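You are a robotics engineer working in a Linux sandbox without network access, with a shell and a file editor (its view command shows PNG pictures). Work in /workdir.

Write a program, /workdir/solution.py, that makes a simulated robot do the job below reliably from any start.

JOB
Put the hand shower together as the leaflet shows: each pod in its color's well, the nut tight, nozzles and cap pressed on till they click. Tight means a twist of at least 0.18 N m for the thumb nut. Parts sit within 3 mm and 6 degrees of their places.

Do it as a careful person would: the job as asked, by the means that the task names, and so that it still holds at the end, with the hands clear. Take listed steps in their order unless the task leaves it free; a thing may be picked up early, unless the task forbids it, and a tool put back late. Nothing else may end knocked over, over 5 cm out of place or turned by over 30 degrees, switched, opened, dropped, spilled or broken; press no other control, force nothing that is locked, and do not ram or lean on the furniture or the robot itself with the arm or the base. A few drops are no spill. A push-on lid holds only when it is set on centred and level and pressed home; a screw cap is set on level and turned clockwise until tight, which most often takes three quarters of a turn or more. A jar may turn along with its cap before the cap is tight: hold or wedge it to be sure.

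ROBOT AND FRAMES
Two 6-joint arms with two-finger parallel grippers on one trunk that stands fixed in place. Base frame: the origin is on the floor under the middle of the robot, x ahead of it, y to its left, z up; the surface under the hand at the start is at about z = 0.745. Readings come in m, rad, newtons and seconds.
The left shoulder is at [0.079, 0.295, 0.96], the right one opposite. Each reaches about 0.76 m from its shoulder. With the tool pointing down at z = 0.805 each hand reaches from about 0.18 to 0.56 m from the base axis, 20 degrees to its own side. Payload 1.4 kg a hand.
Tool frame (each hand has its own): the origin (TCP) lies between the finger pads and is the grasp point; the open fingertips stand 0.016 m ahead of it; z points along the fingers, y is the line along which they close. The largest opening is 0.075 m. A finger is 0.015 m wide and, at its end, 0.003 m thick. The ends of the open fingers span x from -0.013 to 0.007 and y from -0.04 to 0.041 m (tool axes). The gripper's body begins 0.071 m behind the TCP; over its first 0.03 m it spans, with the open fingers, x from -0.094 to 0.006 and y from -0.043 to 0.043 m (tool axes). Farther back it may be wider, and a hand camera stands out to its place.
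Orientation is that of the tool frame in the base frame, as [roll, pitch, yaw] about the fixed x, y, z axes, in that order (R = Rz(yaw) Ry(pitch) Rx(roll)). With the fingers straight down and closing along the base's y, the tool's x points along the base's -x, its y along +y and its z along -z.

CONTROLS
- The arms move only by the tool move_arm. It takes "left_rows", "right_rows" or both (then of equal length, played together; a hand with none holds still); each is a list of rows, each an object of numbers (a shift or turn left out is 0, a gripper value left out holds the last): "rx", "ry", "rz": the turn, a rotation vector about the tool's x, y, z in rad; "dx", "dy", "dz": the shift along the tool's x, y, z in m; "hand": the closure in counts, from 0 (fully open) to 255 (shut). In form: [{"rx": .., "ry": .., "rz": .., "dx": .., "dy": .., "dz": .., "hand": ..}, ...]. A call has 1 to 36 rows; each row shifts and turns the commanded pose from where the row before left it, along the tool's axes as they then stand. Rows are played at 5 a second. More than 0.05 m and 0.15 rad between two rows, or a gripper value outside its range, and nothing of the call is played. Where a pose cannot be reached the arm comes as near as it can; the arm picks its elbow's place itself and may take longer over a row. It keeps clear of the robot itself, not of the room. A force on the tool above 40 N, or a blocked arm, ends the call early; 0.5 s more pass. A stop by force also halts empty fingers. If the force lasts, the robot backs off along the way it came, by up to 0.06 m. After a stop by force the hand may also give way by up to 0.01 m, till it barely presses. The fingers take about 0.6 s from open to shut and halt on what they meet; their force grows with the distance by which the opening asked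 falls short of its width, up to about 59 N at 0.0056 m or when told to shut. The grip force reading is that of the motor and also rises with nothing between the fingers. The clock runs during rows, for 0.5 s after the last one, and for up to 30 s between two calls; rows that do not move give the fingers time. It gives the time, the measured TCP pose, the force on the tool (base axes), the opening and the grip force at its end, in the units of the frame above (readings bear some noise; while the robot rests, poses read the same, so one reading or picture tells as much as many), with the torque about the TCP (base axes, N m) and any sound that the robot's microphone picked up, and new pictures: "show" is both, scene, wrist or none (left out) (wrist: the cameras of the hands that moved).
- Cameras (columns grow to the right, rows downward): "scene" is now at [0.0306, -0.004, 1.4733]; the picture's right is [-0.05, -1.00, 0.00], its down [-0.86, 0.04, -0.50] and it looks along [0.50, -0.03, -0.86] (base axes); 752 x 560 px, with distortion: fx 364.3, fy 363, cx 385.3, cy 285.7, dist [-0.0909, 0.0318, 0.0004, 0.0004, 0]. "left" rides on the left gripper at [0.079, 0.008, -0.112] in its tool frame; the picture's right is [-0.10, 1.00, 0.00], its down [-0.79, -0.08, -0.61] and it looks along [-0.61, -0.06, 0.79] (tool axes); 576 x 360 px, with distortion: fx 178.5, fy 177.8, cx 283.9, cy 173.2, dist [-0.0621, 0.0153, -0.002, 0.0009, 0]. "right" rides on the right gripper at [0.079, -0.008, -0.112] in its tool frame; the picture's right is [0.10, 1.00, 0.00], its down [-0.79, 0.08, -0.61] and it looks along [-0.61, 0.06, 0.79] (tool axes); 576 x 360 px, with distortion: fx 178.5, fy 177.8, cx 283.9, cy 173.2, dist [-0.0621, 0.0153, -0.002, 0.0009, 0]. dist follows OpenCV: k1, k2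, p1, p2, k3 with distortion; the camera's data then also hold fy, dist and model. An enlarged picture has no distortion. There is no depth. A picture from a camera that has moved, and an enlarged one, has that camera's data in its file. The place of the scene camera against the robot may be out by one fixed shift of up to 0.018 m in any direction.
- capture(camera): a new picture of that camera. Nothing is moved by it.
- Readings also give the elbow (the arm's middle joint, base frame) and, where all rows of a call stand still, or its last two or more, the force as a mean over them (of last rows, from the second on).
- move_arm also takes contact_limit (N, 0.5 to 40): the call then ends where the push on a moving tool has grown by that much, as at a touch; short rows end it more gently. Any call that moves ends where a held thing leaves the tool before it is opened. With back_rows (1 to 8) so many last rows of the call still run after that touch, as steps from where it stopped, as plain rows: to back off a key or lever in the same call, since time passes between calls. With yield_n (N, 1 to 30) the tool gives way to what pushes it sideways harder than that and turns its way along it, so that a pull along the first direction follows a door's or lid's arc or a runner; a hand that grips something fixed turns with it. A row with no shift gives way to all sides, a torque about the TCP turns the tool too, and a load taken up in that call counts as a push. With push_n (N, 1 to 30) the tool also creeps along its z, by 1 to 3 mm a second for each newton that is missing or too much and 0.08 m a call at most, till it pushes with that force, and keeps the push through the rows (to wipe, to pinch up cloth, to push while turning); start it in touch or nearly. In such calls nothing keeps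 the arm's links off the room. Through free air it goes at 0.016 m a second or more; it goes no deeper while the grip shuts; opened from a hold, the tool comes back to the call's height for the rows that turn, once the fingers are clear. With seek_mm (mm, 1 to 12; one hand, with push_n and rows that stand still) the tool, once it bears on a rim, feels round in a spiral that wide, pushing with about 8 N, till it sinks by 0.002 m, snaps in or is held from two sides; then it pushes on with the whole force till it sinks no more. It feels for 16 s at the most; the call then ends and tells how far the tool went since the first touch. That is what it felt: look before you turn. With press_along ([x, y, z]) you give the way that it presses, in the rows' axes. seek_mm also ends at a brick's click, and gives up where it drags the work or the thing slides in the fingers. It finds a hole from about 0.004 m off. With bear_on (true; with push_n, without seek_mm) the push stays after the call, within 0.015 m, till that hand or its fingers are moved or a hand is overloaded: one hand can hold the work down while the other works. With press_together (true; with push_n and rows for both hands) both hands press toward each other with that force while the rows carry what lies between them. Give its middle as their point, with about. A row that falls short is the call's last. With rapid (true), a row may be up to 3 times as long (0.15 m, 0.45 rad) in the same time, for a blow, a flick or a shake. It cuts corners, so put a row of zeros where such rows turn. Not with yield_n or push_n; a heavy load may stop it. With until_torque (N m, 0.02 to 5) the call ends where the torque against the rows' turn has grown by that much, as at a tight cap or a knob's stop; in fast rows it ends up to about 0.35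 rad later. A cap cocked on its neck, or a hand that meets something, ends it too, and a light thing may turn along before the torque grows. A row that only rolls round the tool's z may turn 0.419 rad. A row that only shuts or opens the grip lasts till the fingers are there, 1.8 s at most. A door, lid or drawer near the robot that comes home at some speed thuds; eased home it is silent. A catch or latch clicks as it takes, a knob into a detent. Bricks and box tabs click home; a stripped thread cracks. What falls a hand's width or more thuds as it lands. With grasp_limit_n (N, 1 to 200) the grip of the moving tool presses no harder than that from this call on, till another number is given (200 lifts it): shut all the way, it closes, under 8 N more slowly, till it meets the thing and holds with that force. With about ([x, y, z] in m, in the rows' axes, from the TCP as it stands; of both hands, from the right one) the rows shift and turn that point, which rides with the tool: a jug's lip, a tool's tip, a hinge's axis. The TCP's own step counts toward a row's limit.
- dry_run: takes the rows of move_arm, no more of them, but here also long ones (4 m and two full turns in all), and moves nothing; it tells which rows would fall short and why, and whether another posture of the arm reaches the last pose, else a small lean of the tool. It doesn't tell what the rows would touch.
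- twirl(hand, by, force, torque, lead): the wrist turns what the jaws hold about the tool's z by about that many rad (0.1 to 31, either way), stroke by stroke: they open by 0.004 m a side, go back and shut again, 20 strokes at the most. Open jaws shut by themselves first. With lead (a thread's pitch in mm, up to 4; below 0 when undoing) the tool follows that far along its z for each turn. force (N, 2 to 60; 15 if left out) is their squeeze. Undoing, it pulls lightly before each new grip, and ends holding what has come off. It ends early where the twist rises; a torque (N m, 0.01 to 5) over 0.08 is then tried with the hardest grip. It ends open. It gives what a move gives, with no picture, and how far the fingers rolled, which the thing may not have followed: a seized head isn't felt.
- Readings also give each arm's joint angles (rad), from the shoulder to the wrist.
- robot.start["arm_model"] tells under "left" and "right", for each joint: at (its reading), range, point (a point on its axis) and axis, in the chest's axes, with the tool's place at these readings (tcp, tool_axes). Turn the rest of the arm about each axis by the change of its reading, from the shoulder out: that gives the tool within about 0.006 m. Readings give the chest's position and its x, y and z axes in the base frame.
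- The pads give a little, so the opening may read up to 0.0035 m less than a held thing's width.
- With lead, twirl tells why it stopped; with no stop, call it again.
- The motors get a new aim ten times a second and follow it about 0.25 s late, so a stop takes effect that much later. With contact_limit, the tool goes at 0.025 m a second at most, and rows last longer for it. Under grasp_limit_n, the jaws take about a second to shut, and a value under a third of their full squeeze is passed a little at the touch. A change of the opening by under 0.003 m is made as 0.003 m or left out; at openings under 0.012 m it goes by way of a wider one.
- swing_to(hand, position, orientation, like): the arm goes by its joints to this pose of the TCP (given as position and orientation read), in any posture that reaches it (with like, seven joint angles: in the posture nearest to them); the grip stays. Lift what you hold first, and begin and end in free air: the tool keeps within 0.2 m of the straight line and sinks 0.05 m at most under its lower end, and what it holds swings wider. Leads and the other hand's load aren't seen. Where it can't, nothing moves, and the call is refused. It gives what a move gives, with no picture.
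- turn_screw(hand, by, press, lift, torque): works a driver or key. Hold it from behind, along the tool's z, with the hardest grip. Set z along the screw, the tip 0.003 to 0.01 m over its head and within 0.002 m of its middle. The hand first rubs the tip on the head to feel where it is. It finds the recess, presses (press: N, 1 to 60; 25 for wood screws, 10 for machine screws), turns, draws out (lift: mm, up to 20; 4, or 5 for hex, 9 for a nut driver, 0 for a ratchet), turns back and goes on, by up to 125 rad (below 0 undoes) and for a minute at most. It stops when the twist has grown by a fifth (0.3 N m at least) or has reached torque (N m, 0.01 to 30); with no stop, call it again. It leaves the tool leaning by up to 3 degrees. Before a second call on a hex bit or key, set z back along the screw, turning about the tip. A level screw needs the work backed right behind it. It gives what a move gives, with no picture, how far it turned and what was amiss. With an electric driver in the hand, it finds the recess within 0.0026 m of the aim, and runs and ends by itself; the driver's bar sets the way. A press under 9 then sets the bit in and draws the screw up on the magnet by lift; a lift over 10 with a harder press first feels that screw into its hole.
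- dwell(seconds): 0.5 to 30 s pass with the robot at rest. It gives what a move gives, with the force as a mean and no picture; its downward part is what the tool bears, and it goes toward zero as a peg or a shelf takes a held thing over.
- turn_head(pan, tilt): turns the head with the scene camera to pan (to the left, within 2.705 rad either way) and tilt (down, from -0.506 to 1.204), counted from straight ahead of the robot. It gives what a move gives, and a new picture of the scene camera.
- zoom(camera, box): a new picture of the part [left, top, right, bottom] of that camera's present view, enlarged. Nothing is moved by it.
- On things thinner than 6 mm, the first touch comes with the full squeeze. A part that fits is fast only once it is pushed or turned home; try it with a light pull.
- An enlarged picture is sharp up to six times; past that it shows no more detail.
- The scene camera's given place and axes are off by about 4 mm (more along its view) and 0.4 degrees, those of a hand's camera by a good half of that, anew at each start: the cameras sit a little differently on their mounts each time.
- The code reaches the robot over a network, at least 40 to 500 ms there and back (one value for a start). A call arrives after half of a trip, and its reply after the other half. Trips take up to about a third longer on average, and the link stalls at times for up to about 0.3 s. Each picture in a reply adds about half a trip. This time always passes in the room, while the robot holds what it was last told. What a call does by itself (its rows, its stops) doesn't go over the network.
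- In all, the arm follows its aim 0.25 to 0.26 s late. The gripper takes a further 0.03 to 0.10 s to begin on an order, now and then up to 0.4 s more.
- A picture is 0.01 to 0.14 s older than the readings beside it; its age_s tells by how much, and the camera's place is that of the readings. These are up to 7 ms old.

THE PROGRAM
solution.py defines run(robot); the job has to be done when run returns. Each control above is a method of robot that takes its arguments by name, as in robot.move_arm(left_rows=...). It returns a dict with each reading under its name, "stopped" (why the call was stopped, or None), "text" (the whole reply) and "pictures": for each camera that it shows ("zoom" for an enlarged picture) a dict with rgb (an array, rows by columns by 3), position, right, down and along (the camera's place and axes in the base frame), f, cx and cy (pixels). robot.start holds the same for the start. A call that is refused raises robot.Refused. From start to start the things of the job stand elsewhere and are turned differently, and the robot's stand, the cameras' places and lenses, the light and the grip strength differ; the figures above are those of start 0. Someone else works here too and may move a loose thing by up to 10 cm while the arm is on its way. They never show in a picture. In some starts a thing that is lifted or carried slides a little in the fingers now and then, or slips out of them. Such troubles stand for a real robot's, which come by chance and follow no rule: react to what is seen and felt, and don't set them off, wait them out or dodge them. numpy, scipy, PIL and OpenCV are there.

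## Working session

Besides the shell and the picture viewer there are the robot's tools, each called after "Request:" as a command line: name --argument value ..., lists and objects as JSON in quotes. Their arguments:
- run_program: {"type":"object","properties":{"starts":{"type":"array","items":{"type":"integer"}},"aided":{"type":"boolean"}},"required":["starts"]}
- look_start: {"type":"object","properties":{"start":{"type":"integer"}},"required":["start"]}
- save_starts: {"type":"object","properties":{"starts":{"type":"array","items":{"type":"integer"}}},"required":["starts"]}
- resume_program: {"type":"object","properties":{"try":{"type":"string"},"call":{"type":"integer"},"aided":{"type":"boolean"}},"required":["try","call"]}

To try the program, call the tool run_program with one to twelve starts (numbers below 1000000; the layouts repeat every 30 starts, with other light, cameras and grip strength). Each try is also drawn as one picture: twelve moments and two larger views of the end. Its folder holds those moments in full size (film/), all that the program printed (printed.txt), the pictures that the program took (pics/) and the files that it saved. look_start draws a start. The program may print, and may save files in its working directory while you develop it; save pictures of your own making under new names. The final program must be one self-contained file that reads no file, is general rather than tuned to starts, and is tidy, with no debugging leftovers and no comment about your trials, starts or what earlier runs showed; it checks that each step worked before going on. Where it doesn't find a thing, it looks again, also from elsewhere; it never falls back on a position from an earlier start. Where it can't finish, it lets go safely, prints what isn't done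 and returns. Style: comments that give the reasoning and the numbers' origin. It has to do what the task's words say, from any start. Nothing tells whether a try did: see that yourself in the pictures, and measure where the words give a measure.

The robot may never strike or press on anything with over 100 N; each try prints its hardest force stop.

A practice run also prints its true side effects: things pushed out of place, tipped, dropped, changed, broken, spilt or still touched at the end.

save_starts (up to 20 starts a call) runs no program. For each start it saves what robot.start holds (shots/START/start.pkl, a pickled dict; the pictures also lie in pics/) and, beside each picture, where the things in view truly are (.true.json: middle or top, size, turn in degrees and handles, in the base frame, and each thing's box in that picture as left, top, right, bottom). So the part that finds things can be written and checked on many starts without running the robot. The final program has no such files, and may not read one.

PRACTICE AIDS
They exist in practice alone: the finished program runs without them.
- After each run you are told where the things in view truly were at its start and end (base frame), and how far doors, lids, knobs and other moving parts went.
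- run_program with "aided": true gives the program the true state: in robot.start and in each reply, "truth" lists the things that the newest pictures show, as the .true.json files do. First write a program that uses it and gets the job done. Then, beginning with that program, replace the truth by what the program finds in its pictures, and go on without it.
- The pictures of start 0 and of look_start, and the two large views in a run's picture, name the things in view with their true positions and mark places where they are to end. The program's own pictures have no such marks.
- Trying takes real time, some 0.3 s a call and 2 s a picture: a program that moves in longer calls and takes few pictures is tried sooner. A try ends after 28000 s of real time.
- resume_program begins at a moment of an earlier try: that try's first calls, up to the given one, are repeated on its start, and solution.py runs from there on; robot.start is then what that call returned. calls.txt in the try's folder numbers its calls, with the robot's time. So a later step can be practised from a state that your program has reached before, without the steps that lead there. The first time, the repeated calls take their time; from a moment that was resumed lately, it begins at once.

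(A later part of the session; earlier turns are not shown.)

```bash
cd /workdir && ls && wc -l parts/*.py && cat build.py && cat parts/10_base.py parts/20_shapes.py
```

```text
build.py
dev
geo.py
kin.py
mont.py
parts
pics
py
runs
shots
solution.py
src
start0
v
   89 parts/10_base.py
  264 parts/20_shapes.py
  189 parts/30_vision.py
  123 parts/35_overview.py
  178 parts/40_arm.py
  215 parts/50_hand.py
   35 parts/60_table.py
  122 parts/70_plan.py
  205 parts/80_job.py
  321 parts/90_steps.py
 1741 total
import sys,glob,re
# usage: build.py [final] [extra files appended]
args=sys.argv[1:]; final='final' in args
src=''.join(open(f).read() for f in sorted(glob.glob('parts/*.py')))
if final: src=''.join(l for l in src.splitlines(True) if '# DEV' not in l)
for f in args:
    if f.endswith('.py'): src+='\n\n'+open(f).read()
open('solution.py','w').write(src)
compile(src,'solution.py','exec'); print(len(src.splitlines()),'lines')
"""Assemble the hand shower with two soft, sticky arms."""
import contextlib
import itertools
from dataclasses import dataclass

import cv2
import numpy as np
from scipy.spatial import ConvexHull
from scipy.spatial.transform import Rotation

MM = 1e-3
DEG = np.pi / 180
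UP = np.array([0.0, 0.0, 1.0])
TABLE = 0.745                         # height of the table top, from the task
DOWN = np.diag([-1.0, 1.0, -1.0])     # tool axes with the fingers straight down


class Trouble(Exception):
    """A step did not work; it may be tried again after a fresh look."""


class Stopped(Trouble):
    """The robot ended a move early."""


class Hopeless(Exception):
    """The job cannot be finished."""


# ---------------------------------------------------------------- rigid motions

def turn(vector):
    return Rotation.from_rotvec(vector).as_matrix()


def turn_vector(matrix):
    return Rotation.from_matrix(matrix).as_rotvec()


def frame(place=(0, 0, 0), axes=np.eye(3)):
    pose = np.eye(4)
    pose[:3, :3], pose[:3, 3] = axes, place
    return pose


def inverse(pose):
    return frame(-pose[:3, :3].T @ pose[:3, 3], pose[:3, :3].T)


def apply(pose, points):
    return np.asarray(points) @ pose[:3, :3].T + pose[:3, 3]


def shifted(poses, shift):
    poses = np.array(poses)
    poses[..., :3, 3] += shift
    return poses


def nudged(pose, x):
    """A pose shifted by x[:3] and turned about its origin by x[3:], both in its parent's axes."""
    return frame(pose[:3, 3] + x[:3], turn(x[3:]) @ pose[:3, :3])


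def standing(xy, yaw=0.0, height=0.0):
    """Pose of an upright thing whose foot is `height` above the table."""
    return frame((xy[0], xy[1], TABLE + height), turn(UP * yaw))


def ray(angle):
    return np.array([np.cos(angle), np.sin(angle)])


def bearing(vector):
    return float(np.arctan2(vector[1], vector[0]))


def wrap(angle, period=2 * np.pi):
    return (angle + period / 2) % period - period / 2


def lean(pose):
    """Angle between a pose's z axis and the vertical."""
    return float(np.arccos(np.clip(pose[2, 2], -1, 1)))


def norm(vector):
    return float(np.linalg.norm(vector))


# ---------------------------------------------------------------- the parts' shapes

class Shape:
    """Edges that a camera can see on a thing, and the solids that hide edges.

    Given in mm, z up from the thing's foot. tubes: (x, y, inner r, outer r, z0, z1);
    circles: (x, y, r, z); lines: two ends; rods, whose outlines are edges: two ends (x, y, z, r).
    """

    def __init__(self, tubes=(), circles=(), rods=(), lines=()):
        self.tubes = np.array(tubes, float).reshape(-1, 6)
        self.circles = np.array(circles, float).reshape(-1, 4)
        self.rods = np.array(rods, float).reshape(-1, 2, 4)
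        self.lines = np.array(lines, float).reshape(-1, 2, 3)

    def __add__(self, other):
        return Shape(*(np.concatenate([getattr(self, field), getattr(other, field)])
                       for field in ('tubes', 'circles', 'rods', 'lines')))

    def moved(self, x, y, z, yaw=0.0):
        shape = Shape() + self
        for field in vars(shape).values():
            field[..., :2] = field[..., :2] @ turn(UP * yaw)[:2, :2].T + (x, y)
        shape.tubes[:, 4:] += z
        shape.circles[:, 3] += z
        shape.rods[..., 2] += z
        shape.lines[..., 2] += z
        return shape

    def rim(self):
        """Radius and height of the highest of the wide circles."""
        wide = self.circles[self.circles[:, 2] > 0.95 * self.circles[:, 2].max()]
        return wide[wide[:, 3].argmax(), 2:]

    def skin(self):
        """Points (m) round the tubes' rims."""
        return np.array([(*((x, y) + outer * ray(angle)), z) for x, y, _, outer, *ends in self.tubes
                         for angle in np.linspace(0, 2 * np.pi, 4 + int(outer / 3), endpoint=False)
                         for z in ends]) * MM

    def edges(self, eye):
        """Points (m) and directions along the edges that are in sight from `eye`."""
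        points, directions = [], []
        for x, y, radius, z in self.circles:
            count = int(np.clip(6 * radius, 10, 170))
            round_ = ray(np.arange(count) * 2 * np.pi / count).T
            points.append(np.c_[(x, y) + radius * round_, np.full(count, z)])
            directions.append(np.c_[-round_[:, 1], round_[:, 0], np.zeros(count)])
        lines = list(self.lines)
        for rod in self.rods:
            ends, radii = rod[:, :3], rod[:, 3:]
            axis = (ends[1] - ends[0]) / norm(ends[1] - ends[0])
            side = np.cross(axis, eye / MM - ends[0])
            if norm(side) > 1.2 * radii.max():
                forward = radii.mean() / norm(side)
                side /= norm(side)
                for aside in np.sqrt(1 - forward ** 2) * np.array([1, -1]):
                    lines.append(ends + radii * (forward * np.cross(side, axis) + aside * side))
        for start, end in lines:
            count = max(2, int(norm(end - start) / 1.6))
            points.append(start + (np.arange(count)[:, None] + 0.5) / count * (end - start))
            directions.append(np.tile((end - start) / norm(end - start), (count, 1)))
        points, directions = np.vstack(points) * MM, np.vstack(directions)
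        seen = ~self.hides(eye, points)
        return points[seen], directions[seen]

    def hides(self, eye, points, grow=-0.2):
        """Which points lie behind a solid; it is shrunk a little so as not to hide its own edges."""
        points, sight = points / MM, (eye - points) / MM
        rise = np.where(np.abs(sight[:, 2]) < 1e-6, 1e-6, sight[:, 2])
        flat = sight[:, :2]
        hidden = np.zeros(len(points), bool)
        for x, y, inner, outer, z0, z1 in self.tubes:
            ends = (np.array([[z0 - grow], [z1 + grow]]) - points[:, 2]) / rise
            enter, leave = np.maximum(ends.min(0), 0), np.minimum(ends.max(0), 1)
            offset = points[:, :2] - (x, y)
            nearest = -(offset * flat).sum(1) / ((flat * flat).sum(1) + 1e-9)
            along = np.array([np.clip(nearest, enter, np.maximum(enter, leave)), enter, leave])
            radius = np.linalg.norm(offset + along[..., None] * flat, axis=2)
            hidden |= (leave > enter) & (radius[0] < outer + grow) & (radius.max(0) > inner - grow)
        return hidden


def wall(radius, z0, z1):
    return [((0, 0, z0, radius), (0, 0, z1, radius))]


def square(half, z):
    corners = [(half, half, z), (-half, half, z), (-half, -half, z), (half, -half, z)]
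    return [(corners[i - 1], corners[i]) for i in range(4)]


# Sizes in mm, measured by fitting these shapes to enlarged pictures of the parts.
# The body's x axis runs along its handle.
FLOOR, WELL_TOP, RIM, POST_TOP, ROD_TOP = 6.0, 12.5, 22.0, 64.0, 76.0
WELLS = [28 * ray(angle * DEG) for angle in (90, 210, 330)]
HOLES = [35 * ray(angle * DEG) for angle in (0, 90, 180, 270)]

BODY = Shape(
    tubes=[(0, 0, 50.3, 54.75, 0, RIM), (0, 0, 0, 54.75, 0, FLOOR), (0, 0, 0, 4.2, 0, POST_TOP),
           (0, 0, 0, 3, 0, ROD_TOP - 1)] + [(x, y, 14.7, 17.1, FLOOR, WELL_TOP) for x, y in WELLS]
    + [(x, 0, 0, 9.5, 0, 22) for x in range(65, 200, 16)],
    circles=[(0, 0, 54.75, RIM), (0, 0, 51, RIM), (0, 0, 50, FLOOR), (0, 0, 54.75, 3.4),
             (0, 0, 2, ROD_TOP)]
    + [(x, y, r, z) for x, y in WELLS
       for r, z in ((17.1, WELL_TOP), (15.55, WELL_TOP), (17.1, FLOOR), (14.4, FLOOR))],
    rods=wall(3, POST_TOP, ROD_TOP - 2) + [((95, 0, 10.5, 11.5), (185, 0, 10.5, 11.5))],
    lines=square(4, POST_TOP)
    + [((x, y, FLOOR), (x, y, POST_TOP)) for x in (-4, 4) for y in (-4, 4)])
POD = Shape(tubes=[(0, 0, 0, 14, 0, 26)], circles=[(0, 0, 14, 26), (0, 0, 14, 1.2)],
            rods=wall(14, 1.2, 26))
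RING = Shape(tubes=[(0, 0, 45.5, 55, 5, 19), (0, 0, 45.5, 49.5, 0, 19)],
             circles=[(0, 0, 55, 19), (0, 0, 45.5, 19), (0, 0, 55, 5), (0, 0, 45.5, 0)],
             rods=wall(55, 5, 19))
SPREADER = Shape(tubes=[(0, 0, 6.2, 44.5, 0, 3), (0, 0, 6.2, 9.6, 0, 17)],
                 circles=[(0, 0, 44.5, 3), (0, 0, 9.6, 17), (0, 0, 6.2, 17), (0, 0, 9.6, 3)],
                 rods=wall(9.6, 3, 17))
ROTOR = Shape(tubes=[(0, 0, 10.4, 23.6, 0, 13)],
              circles=[(0, 0, 23.6, 13), (0, 0, 13.6, 13), (0, 0, 10.4, 13), (0, 0, 23.6, 0),
                       (0, 0, 10.4, 0)],
              rods=wall(23.6, 0, 13))
FACE = Shape(tubes=[(0, 0, 0, 55, 0, 17), (0, 0, 0, 54, 0, 18), (0, 0, 0, 13, 0, 29.5)],
             circles=[(0, 0, 54, 18), (0, 0, 55, 0), (0, 0, 13, 29.5), (0, 0, 13, 18)]
             + [(x, y, 9, 18) for x, y in HOLES],
             rods=wall(55, 0, 17), lines=square(4.25, 29.5))
NUT = Shape(tubes=[(0, 0, 0, 13.3, 0, 12), (0, 0, 0, 8, 0, 18)],
            circles=[(0, 0, 13.3, 12), (0, 0, 13.3, 0.7), (0, 0, 8, 18), (0, 0, 8, 12),
                     (0, 0, 3.3, 18)],
            rods=wall(13.3, 0.7, 12) + wall(8, 12, 18))
NOZZLE = Shape(tubes=[(0, 0, 0, 11, 5.3, 15), (0, 0, 0, 8, 0, 16)],
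               circles=[(0, 0, 11, 15), (0, 0, 11, 5.3), (0, 0, 8, 0)],
               rods=wall(11, 5.3, 15) + wall(8, 0, 5.3))
CAP = Shape(tubes=[(0, 0, 0, 12.5, 0, 11.5), (0, 0, 0, 7, 0, 14.5)],
            circles=[(0, 0, 12.5, 11.5), (0, 0, 12.5, 0)], rods=wall(12.5, 0, 11.5))


@dataclass(frozen=True)
class Kind:
    """What is known of a sort of part; lengths in mm."""
    name: str
    shape: Shape
    colour: tuple        # of its top, as red, green and blue over those of the table beside it
    radius: float        # of its footprint
    height: float
    width: float         # between the pads
    tip: float           # height of the fingertips above its foot when it is gripped
    seat: float = 0.0    # height of its foot above the table once it is fitted
    entries: tuple = ()  # heights above the seat at which it passes into something narrow
    offset: float = 0.0  # from its axis to where it is gripped
    symmetry: int = 0    # in how many yaws it looks the same; 0 if it is round
    clicks: bool = False


WHITE, BLACK, CHROME = (1.45,) * 3, (0.42,) * 3, (0.78,) * 3
ORANGE, BLUE, YELLOW = (1.4, 0.87, 0.5), (0.38, 0.58, 1.05), (1.45, 1.3, 0.57)
RED, TEAL = (0.9, 0.33, 0.3), (0.41, 1.02, 1.0)

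SHOWER = Kind('body', BODY, CHROME, 55, ROD_TOP, 8, 30, symmetry=1)
PODS = [Kind(name, POD, colour, 14, 26, 28, 13, FLOOR, (WELL_TOP - FLOOR,))
        for name, colour in (('white pod', WHITE), ('black pod', BLACK), ('orange pod', ORANGE))]
SPACER = Kind('spacer ring', RING, BLUE, 55, 19, 9.5, 8, RIM - 5, (5,), offset=50.25)
PLATE = Kind('spreader plate', SPREADER, YELLOW, 44.5, 17, 19.2, 7, 32, (POST_TOP - 32,))
WHEEL = Kind('rotor', ROTOR, RED, 23.6, 13, 47.2, 4.5, 35, (14,))
FRONT = Kind('face plate', FACE, CHROME, 55, 29.5, 26, 21.5, 36, (26, 14), symmetry=4)
THUMB = Kind('thumb nut', NUT, BLACK, 13.6, 18, 26.6, 3.5, 65.5, (10.5,))
SPRAY = Kind('nozzle', NOZZLE, TEAL, 11, 17, 22, 9, 48, (6,), clicks=True)
COVER = Kind('cap', CAP, WHITE, 12.5, 15, 25, 4, 77.5, (6,), clicks=True)
ORDER = [*PODS, SPACER, PLATE, WHEEL, FRONT, THUMB, *[SPRAY] * 4, COVER]     # as on the leaflet


class Part:
    """A loose part, or the body with all that is fitted to it: where it stands."""

    def __init__(self, kind, xy, yaw=0.0, shape=None):
        self.kind, self.xy, self.yaw = kind, np.array(xy, float), yaw
        self.shape = shape or kind.shape
        self.doubt = 5 * MM      # of its place

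    @property
    def pose(self):
        return standing(self.xy, self.yaw)

    def tubes(self):
        """Its solids as upright tubes: x, y, inner and outer radius, top (m, base frame)."""
        tubes = self.shape.tubes * MM
        tops = apply(self.pose, tubes[:, [0, 1, 5]])
        return np.c_[tops[:, :2], tubes[:, 2:4], tops[:, 2]]


@dataclass(eq=False)
class Seat:
    """A part's place in the body: x, y and the height of its foot (mm), and its yaw there."""
    kind: Kind
    xy: np.ndarray
    height: float
    twist: float = 0.0

    def pose(self, body, height=None):
        """The part's pose there, or at another height (m) above the table."""
        height = self.height * MM if height is None else height
        return body.pose @ frame((*self.xy * MM, height), turn(UP * self.twist))


def assembled(seats):
    return sum((seat.kind.shape.moved(*seat.xy, seat.height, seat.twist) for seat in seats), BODY)


class Fingers:
    """The two fingers at a given opening, in the tool frame (mm).

    Each is a triangular plate, 3 mm thick at its tip. The outline was triangulated from the
    hand camera at several openings. Rows: z, x of the edge toward the camera, x of the far
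    edge, thickness.
    """
    SECTIONS = np.array([(15.5, 6.5, 5, 2.5), (12, 6.8, -2.5, 3), (-14, 8.3, -28, 7),
                         (-45, 10, -58, 17), (-66, 11, -94, 25)])

    def __init__(self, opening):
        self.half = opening / MM / 2

    def corners(self, side, sections=SECTIONS):
        return np.array([(x, side * (self.half + y), z) for z, near, far, thick in sections
                         for x in (near, far) for y in (0, thick)]) * MM

    def pieces(self):
        """Corner points of convex pieces; the last is the gripper's body (from the task)."""
        body = np.array(list(itertools.product((-94, 10), (-62, 62), (-66, -100)))) * MM
        return [self.corners(side, self.SECTIONS[rows]) for side in (1, -1)
                for rows in (slice(0, 3), slice(2, 5))] + [body]

    def hides(self, eye, points):
        hidden = np.zeros(len(points), bool)
        for piece in self.pieces():
            planes = ConvexHull(piece).equations
            outside = points @ planes[:, :3].T + planes[:, 3]
            rate = (eye - points) @ planes[:, :3].T
            crossing = -outside / np.where(np.abs(rate) < 1e-9, 1e-9, rate)
            enter = np.where(rate < 0, crossing, 0).max(1).clip(0)
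            hidden |= enter < np.where(rate >= 0, crossing, 1).min(1).clip(max=1)
        return hidden

    def outline(self):
        """The edges by which the open fingers stand out against the table."""
        lines = []
        for side in (1, -1):
            outer = [(near, side * (self.half + thick), z) for z, near, _, thick in self.SECTIONS]
            inner = [(far, side * self.half, z) for z, _, far, _ in self.SECTIONS]
            end = (outer[0][0], side * (self.half + 0.4), outer[0][2])
            lines += [(outer[0], outer[2]), (outer[2], outer[3]), (outer[0], end), (end, inner[1]),
                      (inner[1], inner[2])]
        return Shape(lines=lines)

    def skin(self, camera):
        """Points over the hand's underside, the camera's housing included, for clearances."""
        z = np.r_[15.5, 12, np.arange(6, -67, -8)]
        near, far, thick = (np.interp(-z, -self.SECTIONS[:, 0], self.SECTIONS[:, i])
                            for i in (1, 2, 3))
        points = [np.c_[near + share * (far - near), side * (self.half + out * thick), z]
                  for side in (1, -1) for share in (0, 0.33, 0.67, 1) for out in (0, 1)]
        points.append([(x, y, -68) for x in np.linspace(-94, 6, 6) for y in np.linspace(-43, 43, 5)])
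        housing = np.array(list(itertools.product((-13, 0, 13), (-13, 0, 13), (-26, 0)))) * MM
        return np.vstack([np.vstack(points) * MM, apply(camera, housing)])
```

```bash
cd /workdir && cat parts/30_vision.py parts/35_overview.py
```

```text
# ---------------------------------------------------------------- fitting shapes to pictures

@dataclass
class Match:
    """Result of a fit: the unknowns, their covariance, and the share of edges that were found."""
    x: np.ndarray
    cov: np.ndarray
    quality: float
    count: int


class Lens:
    """A camera's place (as given) and its projection."""

    def __init__(self, data):
        axes = np.c_[data['right'], data['down'], data['along']]
        self.pose = frame(data['position'], Rotation.from_matrix(axes).as_matrix())
        self.focal = np.array([data['f'], data.get('fy', data['f'])])
        self.centre = np.array([data['cx'], data['cy']])
        self.bend = np.array(data.get('dist', np.zeros(5)))[:2]
        self.size = np.array(data['rgb'].shape[1::-1])

    def project(self, points):
        """Pixels of points given in the camera's frame."""
        flat = points[..., :2] / np.maximum(points[..., 2:], 0.01)
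        spread = np.minimum((flat * flat).sum(-1, keepdims=True), 4)
        return self.centre + flat * self.focal * (1 + spread * (self.bend[0] + self.bend[1] * spread))

    def inside(self, pixels, border=3):
        return ((pixels > border) & (pixels < self.size - 1 - border)).all(-1)

    def box(self, points):
        """Zoom box round points (camera frame): the picture's shape, six times at the most."""
        pixels = self.project(points)
        low, high = pixels.min(0), pixels.max(0)
        size = self.size * np.clip(((high - low) / self.size).max(), 1 / 6, 0.98)
        corner = np.clip((low + high - size) / 2, 0, self.size - size)
        return [float(value) for value in (*corner, *(corner + size))]


class Picture(Lens):
    """A picture with its edge maps."""

    def __init__(self, data):
        super().__init__(data)
        self.rgb = np.asarray(data['rgb'], np.float32)
        smooth = cv2.GaussianBlur(self.rgb, (0, 0), 1.0)
        self.slopes = [cv2.Sobel(smooth, cv2.CV_32F, 1 - axis, axis, scale=1 / 8) for axis in (0, 1)]
        xx, yy, xy = ((self.slopes[a] * self.slopes[b]).sum(2) for a, b in ((0, 0), (1, 1), (0, 1)))
        # Most pixels show flat surfaces, so the typical slope measures the grain.
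        self.faint = max(1.5, 2.2 * float(np.sqrt(np.percentile(xx + yy, 40))))
        # Edge direction as a doubled angle; its length saturates at 1 for clear edges.
        self.grain = np.dstack([xx - yy, 2 * xy]) / (xx + yy + (1.5 * self.faint) ** 2)[..., None]

    @staticmethod
    def sample(image, pixels):
        pixels = pixels.astype(np.float32).reshape(len(pixels), -1, 2)
        return cv2.remap(image, pixels[..., 0], pixels[..., 1], cv2.INTER_LINEAR,
                         borderMode=cv2.BORDER_REPLICATE)

    def tint(self, pose, radii, height):
        """The typical colour on level circles (mm) round a pose given in the camera's frame."""
        circle = ray(np.arange(24) * np.pi / 12).T
        points = np.array([(*radius * point, height) for radius in radii for point in circle]) * MM
        return np.median(self.sample(self.rgb, self.project(apply(pose, points)))[:, 0], axis=0) + 5

    def has_colour(self, pose, kind):
        """Whether a part's top has its kind's colour; the table beside it takes out the light's."""
        radius, height = kind.shape.rim()
        seen = (self.tint(pose, (radius - 3, radius - 1.5), height)
                / self.tint(pose, (radius + 16, radius + 22), height / 2))
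        due = np.array(kind.colour)
        vivid = norm(due / due.mean() - 1)
        # Glare pales a colour by up to a half. Brightness varies more; it only tells greys apart.
        return (norm(seen / seen.mean() - due / due.mean()) < 0.15 + 0.5 * vivid
                and abs(np.log(seen.mean() / due.mean())) < 0.55 + vivid)

    def trace(self, pose, points, directions):
        """Pixels of edge points and the edges' normals in the picture."""
        pixels = self.project(apply(pose, points))
        tangent = self.project(apply(pose, points + 0.1 * MM * directions)) - pixels
        tangent /= np.linalg.norm(tangent, axis=1, keepdims=True) + 1e-12
        return pixels, np.c_[tangent[:, 1], -tangent[:, 0]]

    def shifts(self, pixels, normals, reach, blind, count):
        """The shifts of up to `reach` pixels under which most edges line up, with their scores."""
        doubled = np.c_[normals[:, 0] ** 2 - normals[:, 1] ** 2, 2 * normals[:, 0] * normals[:, 1]]
        cells = np.round(pixels).astype(int)
        low, high = cells.min(0), cells.max(0) + 1
        template = np.zeros((high[1] - low[1], high[0] - low[0], 2), np.float32)
        np.add.at(template, (cells[:, 1] - low[1], cells[:, 0] - low[0]), doubled / len(cells))
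        first, last = np.maximum(low - reach, 0), np.minimum(high + reach, self.size)
        part = np.s_[first[1]:last[1], first[0]:last[0]]
        border = np.c_[first - low + reach, high + reach - last]
        window = np.pad(self.grain[part] * (1 - blind[part][..., None]), (*border[::-1], (0, 0)))
        score = cv2.GaussianBlur(cv2.matchTemplate(window, template, cv2.TM_CCORR), (0, 0), 1.0)
        rows, columns = np.nonzero(score >= cv2.dilate(score, np.ones((7, 7))))
        best = np.argsort(-score[rows, columns])[:count]
        return [(score[rows[i], columns[i]], np.array([columns[i], rows[i]]) - reach) for i in best]

    def nearest_edges(self, pixels, normals, reach):
        """Offset along each normal to the likeliest edge within `reach`, and its clearness (0..1)."""
        steps = np.arange(-reach - 0.5, reach + 0.6, 0.5)
        line = pixels[:, None] + steps[:, None] * normals[:, None]
        across, down = (self.sample(slope, line) for slope in self.slopes)
        nx, ny = normals[:, 0, None, None], normals[:, 1, None, None]
        slope = np.linalg.norm(across * nx + down * ny, axis=2)
        askew = np.linalg.norm(across * ny - down * nx, axis=2)
        clear = slope ** 2 / (slope ** 2 + 3 * askew ** 2 + self.faint ** 2)
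        peak = (slope[:, 1:-1] >= slope[:, :-2]) & (slope[:, 1:-1] > slope[:, 2:])
        merit = peak * (clear * slope ** 0.25 * np.exp(-(steps / reach) ** 2))[:, 1:-1]
        row, best = np.arange(len(pixels)), merit.argmax(1) + 1
        before, top, after = slope[row, best - 1], slope[row, best], slope[row, best + 1]
        between = 0.25 * (before - after) / np.minimum(before - 2 * top + after, -1e-6)
        return steps[best] + between.clip(-0.5, 0.5), clear[row, best] * (merit.max(1) > 0)

    def fit(self, shape, pose_of, cov, hidden=None, blind=None, starts=3):
        """Fit a shape to the picture.

        pose_of(x) is the shape's pose in the camera's frame for the unknowns x, which are
        expected near 0 with covariance `cov`. hidden(pose, points) tells which edge points other
        things cover; `blind` marks pixels whose edges belong to other things.
        """
        prior = np.linalg.inv(cov)
        sigma = np.sqrt(np.diag(cov))
        blind = np.zeros(self.size[::-1], np.float32) if blind is None else blind

        def edges(x, border=3):
            pose = pose_of(x)
            points, directions = shape.edges(inverse(pose)[:3, 3])
            pixels, normals = self.trace(pose, points, directions)
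            keep = self.inside(pixels, border)
            if hidden is not None:
                keep &= ~hidden(pose, points)
            return points[keep], pixels[keep], normals[keep]

        def motion(x, points):
            """How the pixels move with each unknown: points x 2 x unknowns."""
            here = self.project(apply(pose_of(x), points))
            return np.dstack([self.project(apply(pose_of(x + step), points)) - here
                              for step in np.diag(sigma * 0.01)]) / (sigma * 0.01)

        def refine(x):
            for reach in (5, 3.5, 2.5, 2):
                points, pixels, normals = edges(x)
                if len(points) < 12:
                    return Match(x, cov, 0.0, 0)
                offset, clear = self.nearest_edges(pixels, normals, reach)
                usable = self.sample(blind, pixels + offset[:, None] * normals)[:, 0] < 0.5
                rates = np.einsum('pk,pku->pu', normals, motion(x, points))
                step = np.zeros(len(x))
                for _ in range(4):
                    miss = offset - rates @ step
                    # Neighbouring edge points err alike, so each counts as if good to 1.3 px only.
                    weight = usable * clear / (1 + (miss / (0.35 * reach)) ** 2) ** 2 / 1.3 ** 2
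                    normal = prior + (rates.T * weight) @ rates
                    step = np.linalg.solve(normal, (rates.T * weight) @ offset - prior @ x)
                x = x + step
            found = (usable * clear * np.exp(-(miss / 1.2) ** 2)).sum()
            return Match(x, np.linalg.inv(normal), found / max(usable.sum(), 12), int(usable.sum()))

        zero = np.zeros(len(cov))
        points, pixels, normals = edges(zero)
        if len(points) < 12:
            return Match(zero, cov, 0.0, 0)
        # Coarse search: over shifts in the picture, at several distances from the camera.
        middle = points.mean(0, keepdims=True)
        moves = motion(zero, middle)[0]
        depth = np.array([norm(apply(pose_of(step), middle)) - norm(apply(pose_of(zero), middle))
                          for step in np.diag(sigma * 0.01)]) / (sigma * 0.01)
        view = np.vstack([moves, depth])
        spread = view @ cov @ view.T
        gain = cov @ view.T @ np.linalg.inv(spread)
        reach = int(np.clip(3.5 * np.sqrt(np.linalg.eigvalsh(spread[:2, :2]).max()), 4, 130))
        depth_step = 3.0 * norm(apply(pose_of(zero), middle)) / np.ptp(pixels, axis=0).max() * 1.5
        layers = int(min(3, round(2.5 * np.sqrt(spread[2, 2]) / depth_step)))
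        guesses = []
        for distance in depth_step * np.arange(-layers, layers + 1):
            _, pixels, normals = edges(gain @ (0, 0, distance))
            if len(pixels) >= 12:
                for score, shift in self.shifts(pixels, normals, reach, blind, starts):
                    guess = gain @ (*shift, distance)
                    guesses.append((score - 0.004 * guess @ prior @ guess, guess))
        guesses.sort(key=lambda item: -item[0])
        matches = [refine(guess) for _, guess in guesses[:starts]]
        return max(matches, key=lambda match: match.quality - 0.003 * match.x @ prior @ match.x)


# ---------------------------------------------------------------- finding things on the table

class Overview(Picture):
    """Pictures taken from one place, redrawn as if the camera looked straight down.

    A pixel is a millimetre of the table, and level circles are round wherever they lie.
    """
    NEAR_RIGHT, FAR_LEFT = np.array([0.15, -0.7]), np.array([0.95, 0.7])     # beyond all reach

    def __init__(self, shots, correction=np.eye(4)):
        lenses = [Lens(shot) for shot in shots]
        self.eye = (correction @ lenses[0].pose)[:3, 3]
        rows, columns = np.round((self.FAR_LEFT - self.NEAR_RIGHT) / MM).astype(int)
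        ground = self.place(np.dstack(np.meshgrid(np.arange(columns), np.arange(rows))))
        ground = np.dstack([ground, np.full((rows, columns), TABLE)])
        rgb, cover = np.zeros((rows, columns, 3), np.float32), np.zeros((rows, columns, 1), np.float32)
        for shot, lens in zip(shots, lenses):
            pixels = lens.project(apply(inverse(correction @ lens.pose), ground)).astype(np.float32)
            weight = np.minimum(pixels, lens.size - 1 - pixels).min(2, keepdims=True).clip(0, 10)
            rgb += weight * cv2.remap(shot['rgb'], pixels, None, cv2.INTER_LINEAR)
            cover += weight
        cy, cx = (self.FAR_LEFT - self.eye[:2]) / MM
        super().__init__(dict(rgb=rgb / np.maximum(cover, 1e-6), position=self.eye, cx=cx, cy=cy,
                              right=(0, -1, 0), down=(-1, 0, 0), along=(0, 0, -1),
                              f=(self.eye[2] - TABLE) / MM))

    def place(self, pixels, height=0.0):
        """The places (x, y) of what is seen at these pixels, if it is `height` above the table."""
        on_table = self.FAR_LEFT - np.asarray(pixels)[..., ::-1] * MM
        return on_table + (self.eye[:2] - on_table) * height / (self.eye[2] - TABLE)

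    def rounds(self, radius, height, count):
        """The places where a level circle (mm) is likeliest to lie."""
        radius = radius / (1 - height * MM / (self.eye[2] - TABLE))
        x, y = np.meshgrid(*[np.arange(-int(radius) - 4, int(radius) + 5)] * 2)
        band = np.exp(-((np.hypot(x, y) - radius) / (1 + radius / 50)) ** 2)
        doubled = ray(2 * np.arctan2(y, x)) * band / band.sum()
        score = sum(cv2.filter2D(self.grain[..., i], -1, doubled[i]) for i in (0, 1))
        rows, columns = np.nonzero((score >= cv2.dilate(score, np.ones((15, 15)))) & (score > 0.15))
        best = np.argsort(-score[rows, columns])[:count]
        return self.place(np.c_[columns[best], rows[best]], height * MM)

    def best_yaw(self, part):
        """The yaw at which most of the picture's edges run along a part's."""
        edges = part.shape.edges(UP)

        def agreement(yaw):
            pixels, normals = self.trace(inverse(self.pose) @ standing(part.xy, yaw), *edges)
            return self.nearest_edges(pixels, normals, 2)[1].sum()

        return max(np.arange(0, 360 / part.kind.symmetry, 2.5) * DEG, key=agreement)

    def candidates(self, kind, shape):
        """Parts of a kind that may be standing in the picture, each with how well it fits."""
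        to_camera = inverse(self.pose)
        for xy in self.rounds(*shape.rim(), 6 if kind.radius > 20 else 40):
            part = Part(kind, xy, shape=shape)
            if kind is not SHOWER and not self.has_colour(to_camera @ part.pose, kind):
                continue
            if kind.symmetry:
                part.yaw = self.best_yaw(part)

            def pose_of(x, part=part):
                # The camera's height is not exact either: things seem nearer or farther than they are.
                farther = x[3] * (part.pose[:3, 3] - self.eye)
                return to_camera @ shifted(standing(part.xy + x[:2], part.yaw + x[2]), farther)

            match = self.fit(shape, pose_of, np.diag([1.5 * MM, 1.5 * MM, 2 * DEG, 0.012]) ** 2, starts=1)
            part.xy, part.yaw = part.xy + match.x[:2], part.yaw + match.x[2]
            if match.quality > 0.36:
                yield match.quality, part

    def find(self, kinds, body_shape):
        """The body and parts of these kinds; of two that claim one place the better fit wins."""
        wanted, found = [SHOWER, *kinds], []
        claims = [claim for kind in dict.fromkeys(wanted)
                  for claim in self.candidates(kind, body_shape if kind is SHOWER else kind.shape)]
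        # Large parts go first, because small circles are found on them too.
        for _, part in sorted(claims, key=lambda claim: (claim[1].kind.radius < 20, -claim[0])):
            if part.kind in wanted and all(norm(part.xy - other.xy) / MM > other.kind.radius + 4
                                           for other in found):
                wanted.remove(part.kind)
                found.append(part)
        return found

    def ground(self, parts):
        """A map of the distance to the table's edge, and tubes for the unknown things on it."""
        def disc(radius):
            return cv2.getStructuringElement(cv2.MORPH_ELLIPSE, (2 * radius + 1,) * 2)

        # Bare table is smooth: soft shadows and grain stay under 2 % from pixel to pixel.
        sharp, soft = (cv2.GaussianBlur(self.rgb, (0, 0), blur) + 20 for blur in (1.2, 3))
        rough = (np.abs(sharp / soft - 1).max(2) > 0.02).astype(np.uint8)
        count, patch = cv2.connectedComponents(1 - cv2.dilate(rough, disc(3)))
        places = self.place(np.dstack(np.meshgrid(*map(np.arange, self.size))))
        ahead = (np.abs(places - (0.48, 0)) < (0.1, 0.3)).all(2)
        table = np.bincount(patch[ahead], minlength=count) > 3000
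        table[0] = False
        bare = cv2.dilate(table[patch].astype(np.uint8), disc(6))
        top = cv2.fillConvexPoly(np.zeros_like(bare), cv2.convexHull(cv2.findNonZero(bare)), 1)
        unknown = top * (1 - bare)
        for part in parts:
            for x, y, _, radius, height in part.tubes():
                skin = [(*(x, y) + (radius + 12 * MM) * ray(angle), z)
                        for angle in np.arange(12) * np.pi / 6 for z in (TABLE, height)]
                outline = self.project(apply(inverse(self.pose), skin)).astype(np.int32)
                cv2.fillConvexPoly(unknown, cv2.convexHull(outline), 0)
        depth = cv2.distanceTransform(cv2.morphologyEx(unknown, cv2.MORPH_OPEN, disc(8)), cv2.DIST_L2, 5)
        # Their heights are not seen. They are taken to rise as steeply as the leaflet, to its height.
        cells = np.s_[::16, ::16]
        inside = depth[cells] > 3
        tops = TABLE + np.minimum(0.04 + 2.5 * depth[cells][inside] * MM, 0.27)
        others = np.c_[places[cells][inside], np.tile((0, 10 * MM), (len(tops), 1)), tops]
        return cv2.distanceTransform(top, cv2.DIST_L2, 5) * MM, others

    def well_colours(self, body):
        """The kind of pod that belongs in each of the body's wells."""
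        poses = [inverse(self.pose) @ body.pose @ frame((*well * MM, 0)) for well in WELLS]
        seen = np.log([self.tint(pose, (15.8, 16.4), WELL_TOP) for pose in poses])
        return min(itertools.permutations(PODS),
                   key=lambda pods: np.var(seen - np.log([pod.colour for pod in pods]), axis=0).sum())
```

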